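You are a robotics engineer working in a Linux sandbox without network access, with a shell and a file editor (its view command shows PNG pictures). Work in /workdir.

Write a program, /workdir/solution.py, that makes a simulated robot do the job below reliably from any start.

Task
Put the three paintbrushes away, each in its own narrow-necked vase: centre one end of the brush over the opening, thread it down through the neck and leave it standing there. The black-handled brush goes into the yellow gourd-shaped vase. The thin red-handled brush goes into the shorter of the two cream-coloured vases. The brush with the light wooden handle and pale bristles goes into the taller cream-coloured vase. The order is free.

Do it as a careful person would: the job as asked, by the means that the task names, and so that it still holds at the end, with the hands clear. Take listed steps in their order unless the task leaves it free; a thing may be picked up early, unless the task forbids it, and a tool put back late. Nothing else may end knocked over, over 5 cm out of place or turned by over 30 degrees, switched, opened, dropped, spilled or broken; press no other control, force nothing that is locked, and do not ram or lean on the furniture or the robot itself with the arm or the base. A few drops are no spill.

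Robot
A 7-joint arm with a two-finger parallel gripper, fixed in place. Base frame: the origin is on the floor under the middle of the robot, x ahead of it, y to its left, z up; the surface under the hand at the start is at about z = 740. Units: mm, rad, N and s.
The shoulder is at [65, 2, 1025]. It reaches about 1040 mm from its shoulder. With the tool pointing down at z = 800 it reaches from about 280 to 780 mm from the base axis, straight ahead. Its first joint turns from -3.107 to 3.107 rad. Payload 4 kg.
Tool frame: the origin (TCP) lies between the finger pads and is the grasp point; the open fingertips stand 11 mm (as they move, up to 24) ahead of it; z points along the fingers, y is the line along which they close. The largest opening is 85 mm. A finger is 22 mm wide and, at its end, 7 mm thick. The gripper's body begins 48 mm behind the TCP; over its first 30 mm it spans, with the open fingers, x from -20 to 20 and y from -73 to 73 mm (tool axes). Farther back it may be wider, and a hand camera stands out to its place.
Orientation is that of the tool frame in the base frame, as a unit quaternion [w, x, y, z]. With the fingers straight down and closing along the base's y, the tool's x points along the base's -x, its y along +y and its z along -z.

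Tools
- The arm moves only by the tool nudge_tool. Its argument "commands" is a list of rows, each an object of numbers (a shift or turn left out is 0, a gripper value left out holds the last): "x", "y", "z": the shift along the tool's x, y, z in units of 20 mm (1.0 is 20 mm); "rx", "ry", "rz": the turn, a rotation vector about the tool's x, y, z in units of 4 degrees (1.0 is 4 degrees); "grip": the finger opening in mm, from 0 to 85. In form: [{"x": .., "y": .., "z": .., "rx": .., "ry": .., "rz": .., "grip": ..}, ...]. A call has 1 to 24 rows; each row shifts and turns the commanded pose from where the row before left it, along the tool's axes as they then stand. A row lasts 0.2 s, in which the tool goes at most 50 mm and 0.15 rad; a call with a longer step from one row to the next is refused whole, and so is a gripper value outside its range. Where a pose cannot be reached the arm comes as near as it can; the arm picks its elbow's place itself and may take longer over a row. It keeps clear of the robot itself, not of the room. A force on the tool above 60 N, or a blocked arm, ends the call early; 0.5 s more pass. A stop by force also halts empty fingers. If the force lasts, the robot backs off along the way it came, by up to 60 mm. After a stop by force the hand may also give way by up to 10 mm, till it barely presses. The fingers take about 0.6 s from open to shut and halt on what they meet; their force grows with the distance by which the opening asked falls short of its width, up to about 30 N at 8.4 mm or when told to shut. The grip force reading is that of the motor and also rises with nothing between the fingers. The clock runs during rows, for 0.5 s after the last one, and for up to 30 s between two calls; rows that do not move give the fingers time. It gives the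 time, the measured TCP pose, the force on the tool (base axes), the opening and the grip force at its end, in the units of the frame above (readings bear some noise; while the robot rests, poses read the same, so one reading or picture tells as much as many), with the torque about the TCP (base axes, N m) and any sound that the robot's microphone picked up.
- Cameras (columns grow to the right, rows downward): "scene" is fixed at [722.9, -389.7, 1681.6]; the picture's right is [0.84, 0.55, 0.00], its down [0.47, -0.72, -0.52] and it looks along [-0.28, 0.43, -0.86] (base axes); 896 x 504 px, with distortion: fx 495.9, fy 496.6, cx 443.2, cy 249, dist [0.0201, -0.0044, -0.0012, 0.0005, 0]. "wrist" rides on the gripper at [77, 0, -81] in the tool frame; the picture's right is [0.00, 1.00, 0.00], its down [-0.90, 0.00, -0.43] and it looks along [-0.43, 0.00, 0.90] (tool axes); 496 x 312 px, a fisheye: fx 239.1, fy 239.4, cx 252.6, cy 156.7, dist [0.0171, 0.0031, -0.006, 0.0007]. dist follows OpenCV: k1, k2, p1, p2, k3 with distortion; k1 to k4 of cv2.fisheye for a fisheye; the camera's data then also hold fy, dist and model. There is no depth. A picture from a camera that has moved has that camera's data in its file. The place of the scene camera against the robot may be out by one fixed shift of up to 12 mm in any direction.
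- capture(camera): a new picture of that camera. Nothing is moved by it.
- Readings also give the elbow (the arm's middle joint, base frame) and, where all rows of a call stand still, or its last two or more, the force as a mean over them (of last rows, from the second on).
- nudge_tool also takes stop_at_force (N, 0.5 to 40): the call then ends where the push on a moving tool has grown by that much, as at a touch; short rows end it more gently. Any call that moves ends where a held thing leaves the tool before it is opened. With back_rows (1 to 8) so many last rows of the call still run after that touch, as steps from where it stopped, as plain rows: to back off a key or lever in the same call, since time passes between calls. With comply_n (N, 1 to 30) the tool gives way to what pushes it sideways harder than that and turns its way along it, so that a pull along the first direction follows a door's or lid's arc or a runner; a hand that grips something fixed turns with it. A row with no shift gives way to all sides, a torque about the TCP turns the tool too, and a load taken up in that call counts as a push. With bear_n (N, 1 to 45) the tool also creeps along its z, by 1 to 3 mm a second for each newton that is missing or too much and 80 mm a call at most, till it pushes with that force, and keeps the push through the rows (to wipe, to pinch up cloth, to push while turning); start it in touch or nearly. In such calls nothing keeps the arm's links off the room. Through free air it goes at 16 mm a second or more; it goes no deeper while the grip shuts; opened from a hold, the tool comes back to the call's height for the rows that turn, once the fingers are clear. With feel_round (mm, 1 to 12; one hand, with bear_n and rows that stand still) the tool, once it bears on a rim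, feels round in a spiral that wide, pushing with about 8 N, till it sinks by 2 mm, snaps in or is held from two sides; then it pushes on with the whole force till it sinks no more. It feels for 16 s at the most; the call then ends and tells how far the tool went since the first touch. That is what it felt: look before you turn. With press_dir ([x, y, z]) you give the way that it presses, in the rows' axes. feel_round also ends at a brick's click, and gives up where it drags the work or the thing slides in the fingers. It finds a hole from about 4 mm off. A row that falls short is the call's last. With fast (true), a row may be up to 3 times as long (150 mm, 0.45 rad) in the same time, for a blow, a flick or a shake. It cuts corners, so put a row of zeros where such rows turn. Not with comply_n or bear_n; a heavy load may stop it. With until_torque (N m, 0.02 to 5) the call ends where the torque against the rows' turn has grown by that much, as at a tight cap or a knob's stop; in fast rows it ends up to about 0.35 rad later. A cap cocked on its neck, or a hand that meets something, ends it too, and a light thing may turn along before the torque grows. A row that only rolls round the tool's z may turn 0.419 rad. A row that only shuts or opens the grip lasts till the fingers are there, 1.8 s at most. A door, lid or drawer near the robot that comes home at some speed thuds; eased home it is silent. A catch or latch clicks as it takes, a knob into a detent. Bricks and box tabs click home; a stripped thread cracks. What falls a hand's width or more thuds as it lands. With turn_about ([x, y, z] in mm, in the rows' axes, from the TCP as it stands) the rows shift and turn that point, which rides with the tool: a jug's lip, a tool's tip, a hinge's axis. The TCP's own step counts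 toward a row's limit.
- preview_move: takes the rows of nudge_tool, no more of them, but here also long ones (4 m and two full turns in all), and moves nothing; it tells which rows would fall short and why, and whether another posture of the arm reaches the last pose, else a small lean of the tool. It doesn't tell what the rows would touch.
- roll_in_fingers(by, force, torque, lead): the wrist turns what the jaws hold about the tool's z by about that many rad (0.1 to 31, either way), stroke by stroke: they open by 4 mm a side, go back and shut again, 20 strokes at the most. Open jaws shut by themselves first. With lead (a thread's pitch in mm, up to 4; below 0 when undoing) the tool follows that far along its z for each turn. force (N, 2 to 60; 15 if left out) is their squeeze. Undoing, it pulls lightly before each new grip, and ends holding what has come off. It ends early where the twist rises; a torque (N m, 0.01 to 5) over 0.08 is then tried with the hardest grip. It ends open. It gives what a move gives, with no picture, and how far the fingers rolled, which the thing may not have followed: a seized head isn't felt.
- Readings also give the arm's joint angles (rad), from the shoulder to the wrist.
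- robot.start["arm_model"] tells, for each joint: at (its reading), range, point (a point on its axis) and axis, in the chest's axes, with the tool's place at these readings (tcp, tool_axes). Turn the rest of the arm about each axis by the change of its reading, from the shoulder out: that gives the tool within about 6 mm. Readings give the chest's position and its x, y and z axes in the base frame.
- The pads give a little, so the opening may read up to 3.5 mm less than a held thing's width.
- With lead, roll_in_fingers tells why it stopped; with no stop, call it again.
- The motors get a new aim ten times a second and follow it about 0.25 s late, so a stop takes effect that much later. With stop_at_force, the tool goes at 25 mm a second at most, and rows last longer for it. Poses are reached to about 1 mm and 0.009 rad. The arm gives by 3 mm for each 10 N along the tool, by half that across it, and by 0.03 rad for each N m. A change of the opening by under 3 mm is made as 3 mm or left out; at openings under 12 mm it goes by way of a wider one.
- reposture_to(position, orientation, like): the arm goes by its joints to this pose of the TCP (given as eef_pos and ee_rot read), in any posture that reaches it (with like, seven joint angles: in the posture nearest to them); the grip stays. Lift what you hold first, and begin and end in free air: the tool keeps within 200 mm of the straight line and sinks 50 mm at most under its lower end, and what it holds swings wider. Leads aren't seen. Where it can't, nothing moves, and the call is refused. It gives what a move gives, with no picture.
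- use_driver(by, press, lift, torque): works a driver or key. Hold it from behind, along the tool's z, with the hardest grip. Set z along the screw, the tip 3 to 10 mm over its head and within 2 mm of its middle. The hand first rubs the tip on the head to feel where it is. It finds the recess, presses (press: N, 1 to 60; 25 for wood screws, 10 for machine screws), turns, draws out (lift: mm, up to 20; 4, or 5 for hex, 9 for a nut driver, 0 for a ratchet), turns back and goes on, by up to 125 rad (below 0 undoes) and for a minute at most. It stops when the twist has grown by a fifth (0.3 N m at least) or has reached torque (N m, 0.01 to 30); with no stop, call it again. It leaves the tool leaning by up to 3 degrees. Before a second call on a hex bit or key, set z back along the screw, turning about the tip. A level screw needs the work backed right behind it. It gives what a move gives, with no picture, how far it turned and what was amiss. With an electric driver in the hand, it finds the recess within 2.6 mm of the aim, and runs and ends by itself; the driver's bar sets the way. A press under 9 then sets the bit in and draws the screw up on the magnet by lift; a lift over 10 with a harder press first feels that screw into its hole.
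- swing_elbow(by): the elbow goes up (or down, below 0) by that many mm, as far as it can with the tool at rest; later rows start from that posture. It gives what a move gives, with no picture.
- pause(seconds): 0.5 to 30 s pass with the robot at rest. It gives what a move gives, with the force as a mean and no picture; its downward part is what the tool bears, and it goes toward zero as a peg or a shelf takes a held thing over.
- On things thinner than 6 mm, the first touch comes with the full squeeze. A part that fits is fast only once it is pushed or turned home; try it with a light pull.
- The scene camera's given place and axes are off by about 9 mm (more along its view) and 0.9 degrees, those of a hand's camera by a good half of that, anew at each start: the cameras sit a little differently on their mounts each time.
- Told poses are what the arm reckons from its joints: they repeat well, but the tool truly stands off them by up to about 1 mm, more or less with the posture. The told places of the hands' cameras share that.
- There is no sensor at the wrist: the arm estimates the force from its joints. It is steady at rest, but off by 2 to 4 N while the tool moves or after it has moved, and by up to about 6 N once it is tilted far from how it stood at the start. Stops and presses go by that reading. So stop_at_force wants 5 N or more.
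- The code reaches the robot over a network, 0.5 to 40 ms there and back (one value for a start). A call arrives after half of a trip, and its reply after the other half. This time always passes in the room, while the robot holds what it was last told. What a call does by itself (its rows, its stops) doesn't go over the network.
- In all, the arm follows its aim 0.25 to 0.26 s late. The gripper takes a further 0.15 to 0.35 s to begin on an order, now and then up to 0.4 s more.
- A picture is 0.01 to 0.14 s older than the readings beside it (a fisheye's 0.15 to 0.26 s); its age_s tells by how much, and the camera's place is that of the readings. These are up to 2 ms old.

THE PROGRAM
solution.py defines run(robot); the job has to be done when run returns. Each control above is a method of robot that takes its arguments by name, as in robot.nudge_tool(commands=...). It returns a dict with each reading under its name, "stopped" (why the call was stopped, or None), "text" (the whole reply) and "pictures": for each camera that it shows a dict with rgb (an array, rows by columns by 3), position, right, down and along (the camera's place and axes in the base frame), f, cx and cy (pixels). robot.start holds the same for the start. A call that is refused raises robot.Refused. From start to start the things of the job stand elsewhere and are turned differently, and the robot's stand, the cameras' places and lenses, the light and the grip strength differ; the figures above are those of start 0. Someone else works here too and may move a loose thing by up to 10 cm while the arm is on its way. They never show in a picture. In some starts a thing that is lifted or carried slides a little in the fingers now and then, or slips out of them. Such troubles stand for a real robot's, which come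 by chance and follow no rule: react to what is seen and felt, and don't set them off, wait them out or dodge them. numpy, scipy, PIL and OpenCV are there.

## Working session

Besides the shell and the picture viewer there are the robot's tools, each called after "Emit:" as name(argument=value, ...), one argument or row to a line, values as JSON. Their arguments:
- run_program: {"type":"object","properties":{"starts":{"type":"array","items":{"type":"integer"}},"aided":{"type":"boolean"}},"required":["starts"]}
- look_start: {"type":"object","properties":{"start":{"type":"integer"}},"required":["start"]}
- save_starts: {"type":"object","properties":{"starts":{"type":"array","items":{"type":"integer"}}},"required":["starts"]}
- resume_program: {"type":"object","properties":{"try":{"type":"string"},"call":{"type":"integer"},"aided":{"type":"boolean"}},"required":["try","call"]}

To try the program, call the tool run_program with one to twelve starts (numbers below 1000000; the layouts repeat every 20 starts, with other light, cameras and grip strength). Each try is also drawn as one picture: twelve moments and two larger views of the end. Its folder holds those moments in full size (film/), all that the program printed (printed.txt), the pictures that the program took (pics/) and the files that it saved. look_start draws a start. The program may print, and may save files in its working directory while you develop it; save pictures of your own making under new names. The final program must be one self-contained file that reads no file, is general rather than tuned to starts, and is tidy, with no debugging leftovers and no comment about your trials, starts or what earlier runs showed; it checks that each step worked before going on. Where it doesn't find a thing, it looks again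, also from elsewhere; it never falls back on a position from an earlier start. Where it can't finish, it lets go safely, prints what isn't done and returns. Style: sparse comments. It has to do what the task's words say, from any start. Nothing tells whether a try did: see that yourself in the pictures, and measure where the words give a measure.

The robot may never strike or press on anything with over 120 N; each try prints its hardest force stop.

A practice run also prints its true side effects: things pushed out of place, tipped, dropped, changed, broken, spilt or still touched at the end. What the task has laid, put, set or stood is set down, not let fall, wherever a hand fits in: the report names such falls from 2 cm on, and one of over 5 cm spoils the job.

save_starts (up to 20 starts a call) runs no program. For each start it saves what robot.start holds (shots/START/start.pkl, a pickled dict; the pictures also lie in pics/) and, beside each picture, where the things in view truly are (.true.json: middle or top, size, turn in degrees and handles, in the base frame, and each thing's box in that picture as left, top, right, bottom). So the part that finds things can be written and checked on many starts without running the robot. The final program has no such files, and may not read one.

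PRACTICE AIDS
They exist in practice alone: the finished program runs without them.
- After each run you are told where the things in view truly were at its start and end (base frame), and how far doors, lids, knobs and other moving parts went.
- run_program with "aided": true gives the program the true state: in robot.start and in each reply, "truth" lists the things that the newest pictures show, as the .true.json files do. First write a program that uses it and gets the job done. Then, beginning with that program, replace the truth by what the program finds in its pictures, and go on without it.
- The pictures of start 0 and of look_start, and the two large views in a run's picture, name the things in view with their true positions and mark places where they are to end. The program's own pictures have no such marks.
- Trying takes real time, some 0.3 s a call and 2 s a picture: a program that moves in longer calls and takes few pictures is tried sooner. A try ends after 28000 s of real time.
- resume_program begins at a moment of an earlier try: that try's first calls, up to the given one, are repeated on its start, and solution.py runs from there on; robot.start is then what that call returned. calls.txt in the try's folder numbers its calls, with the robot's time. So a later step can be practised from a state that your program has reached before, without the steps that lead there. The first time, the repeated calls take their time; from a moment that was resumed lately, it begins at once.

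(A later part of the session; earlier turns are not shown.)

View /workdir/dev/ends.png

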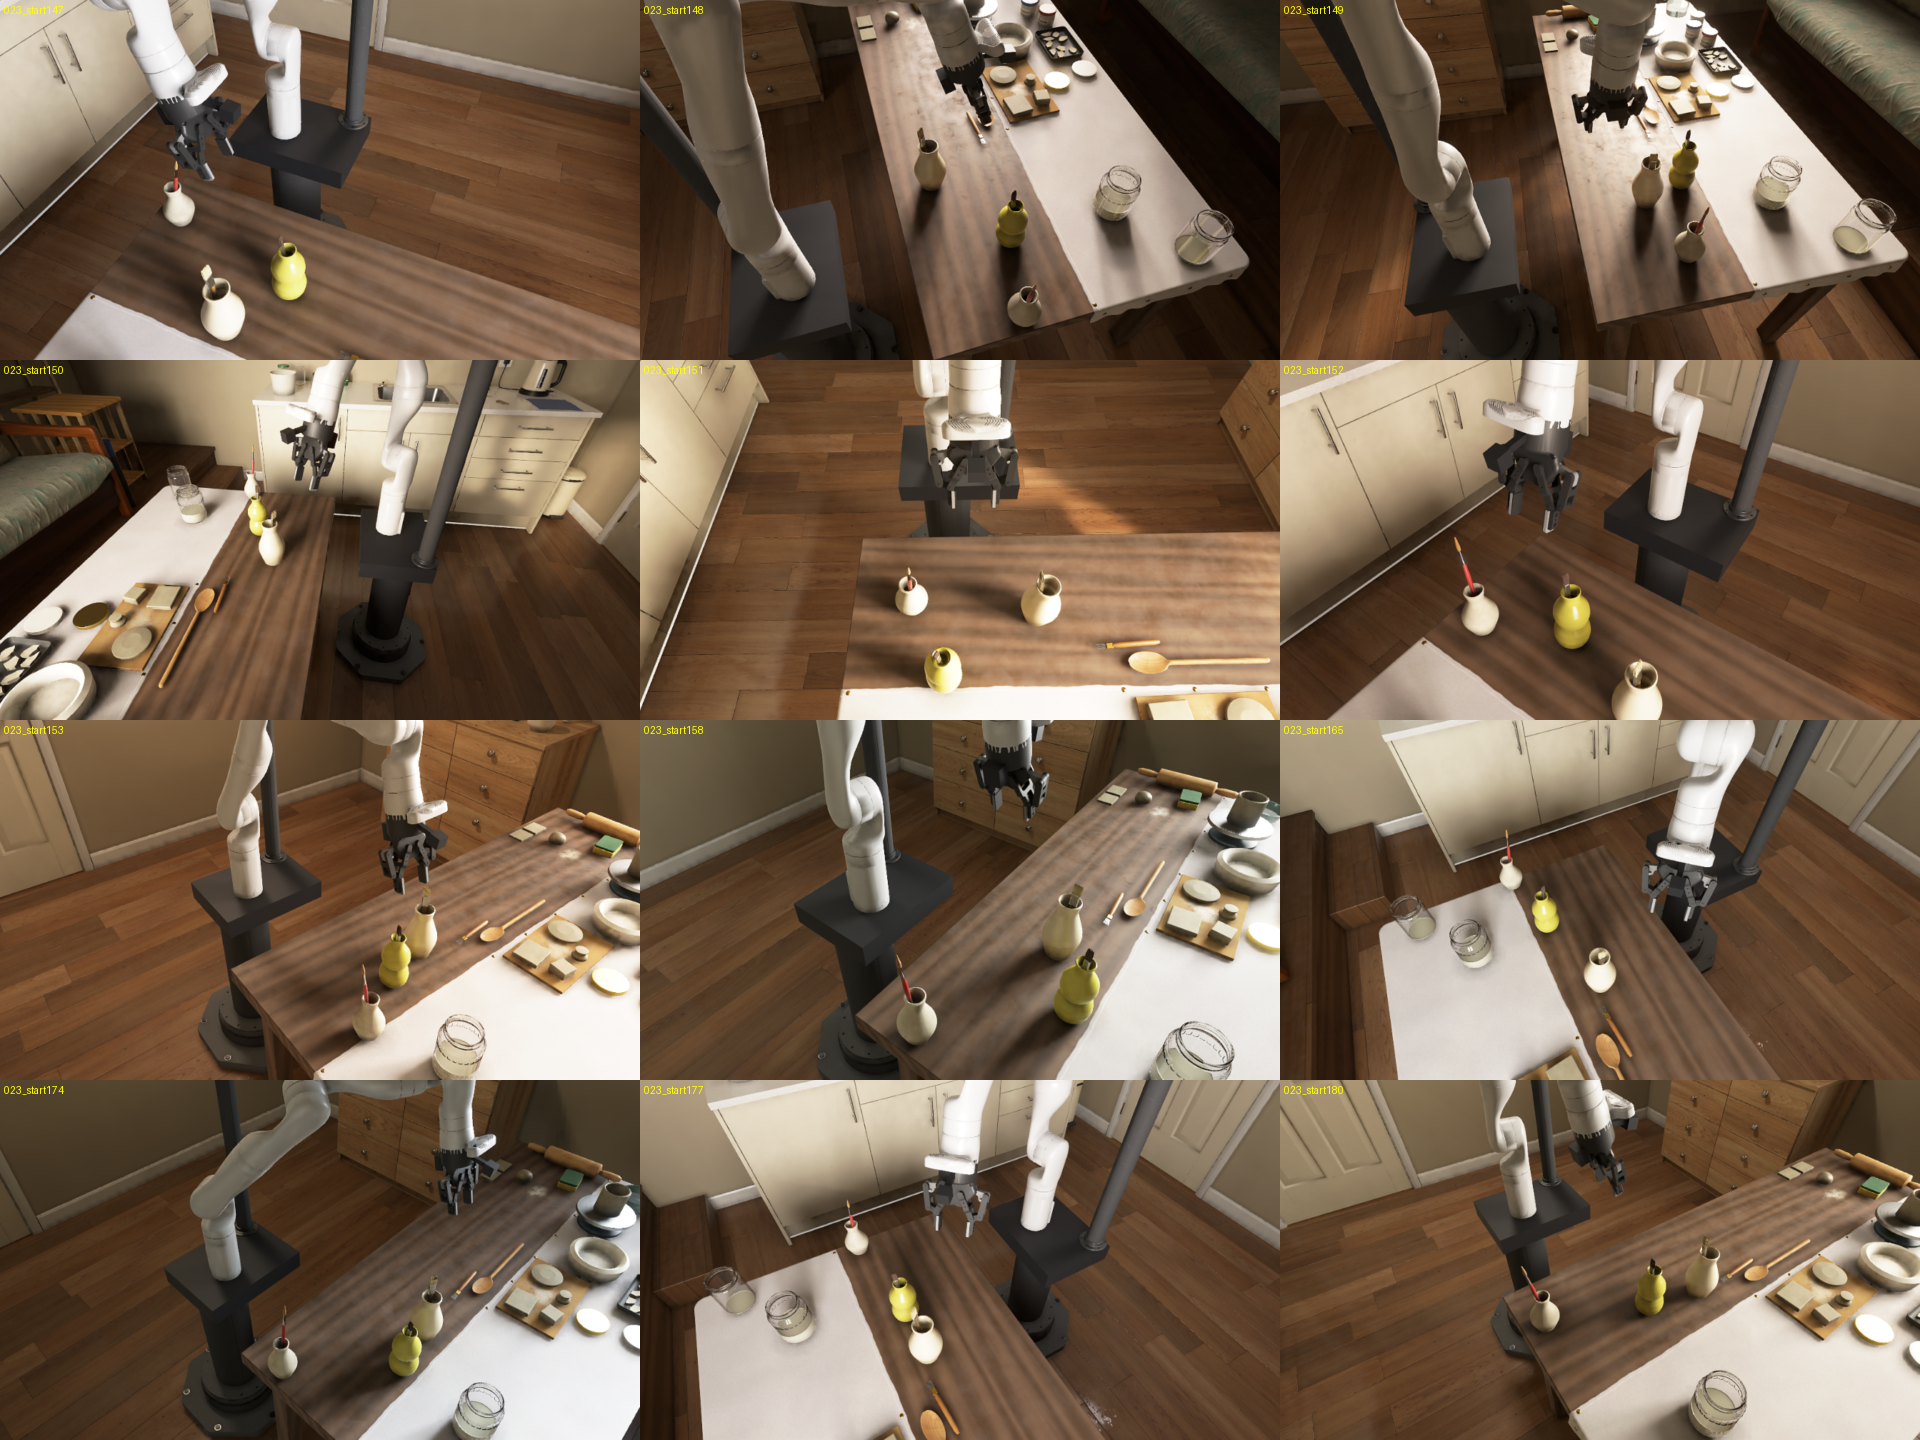

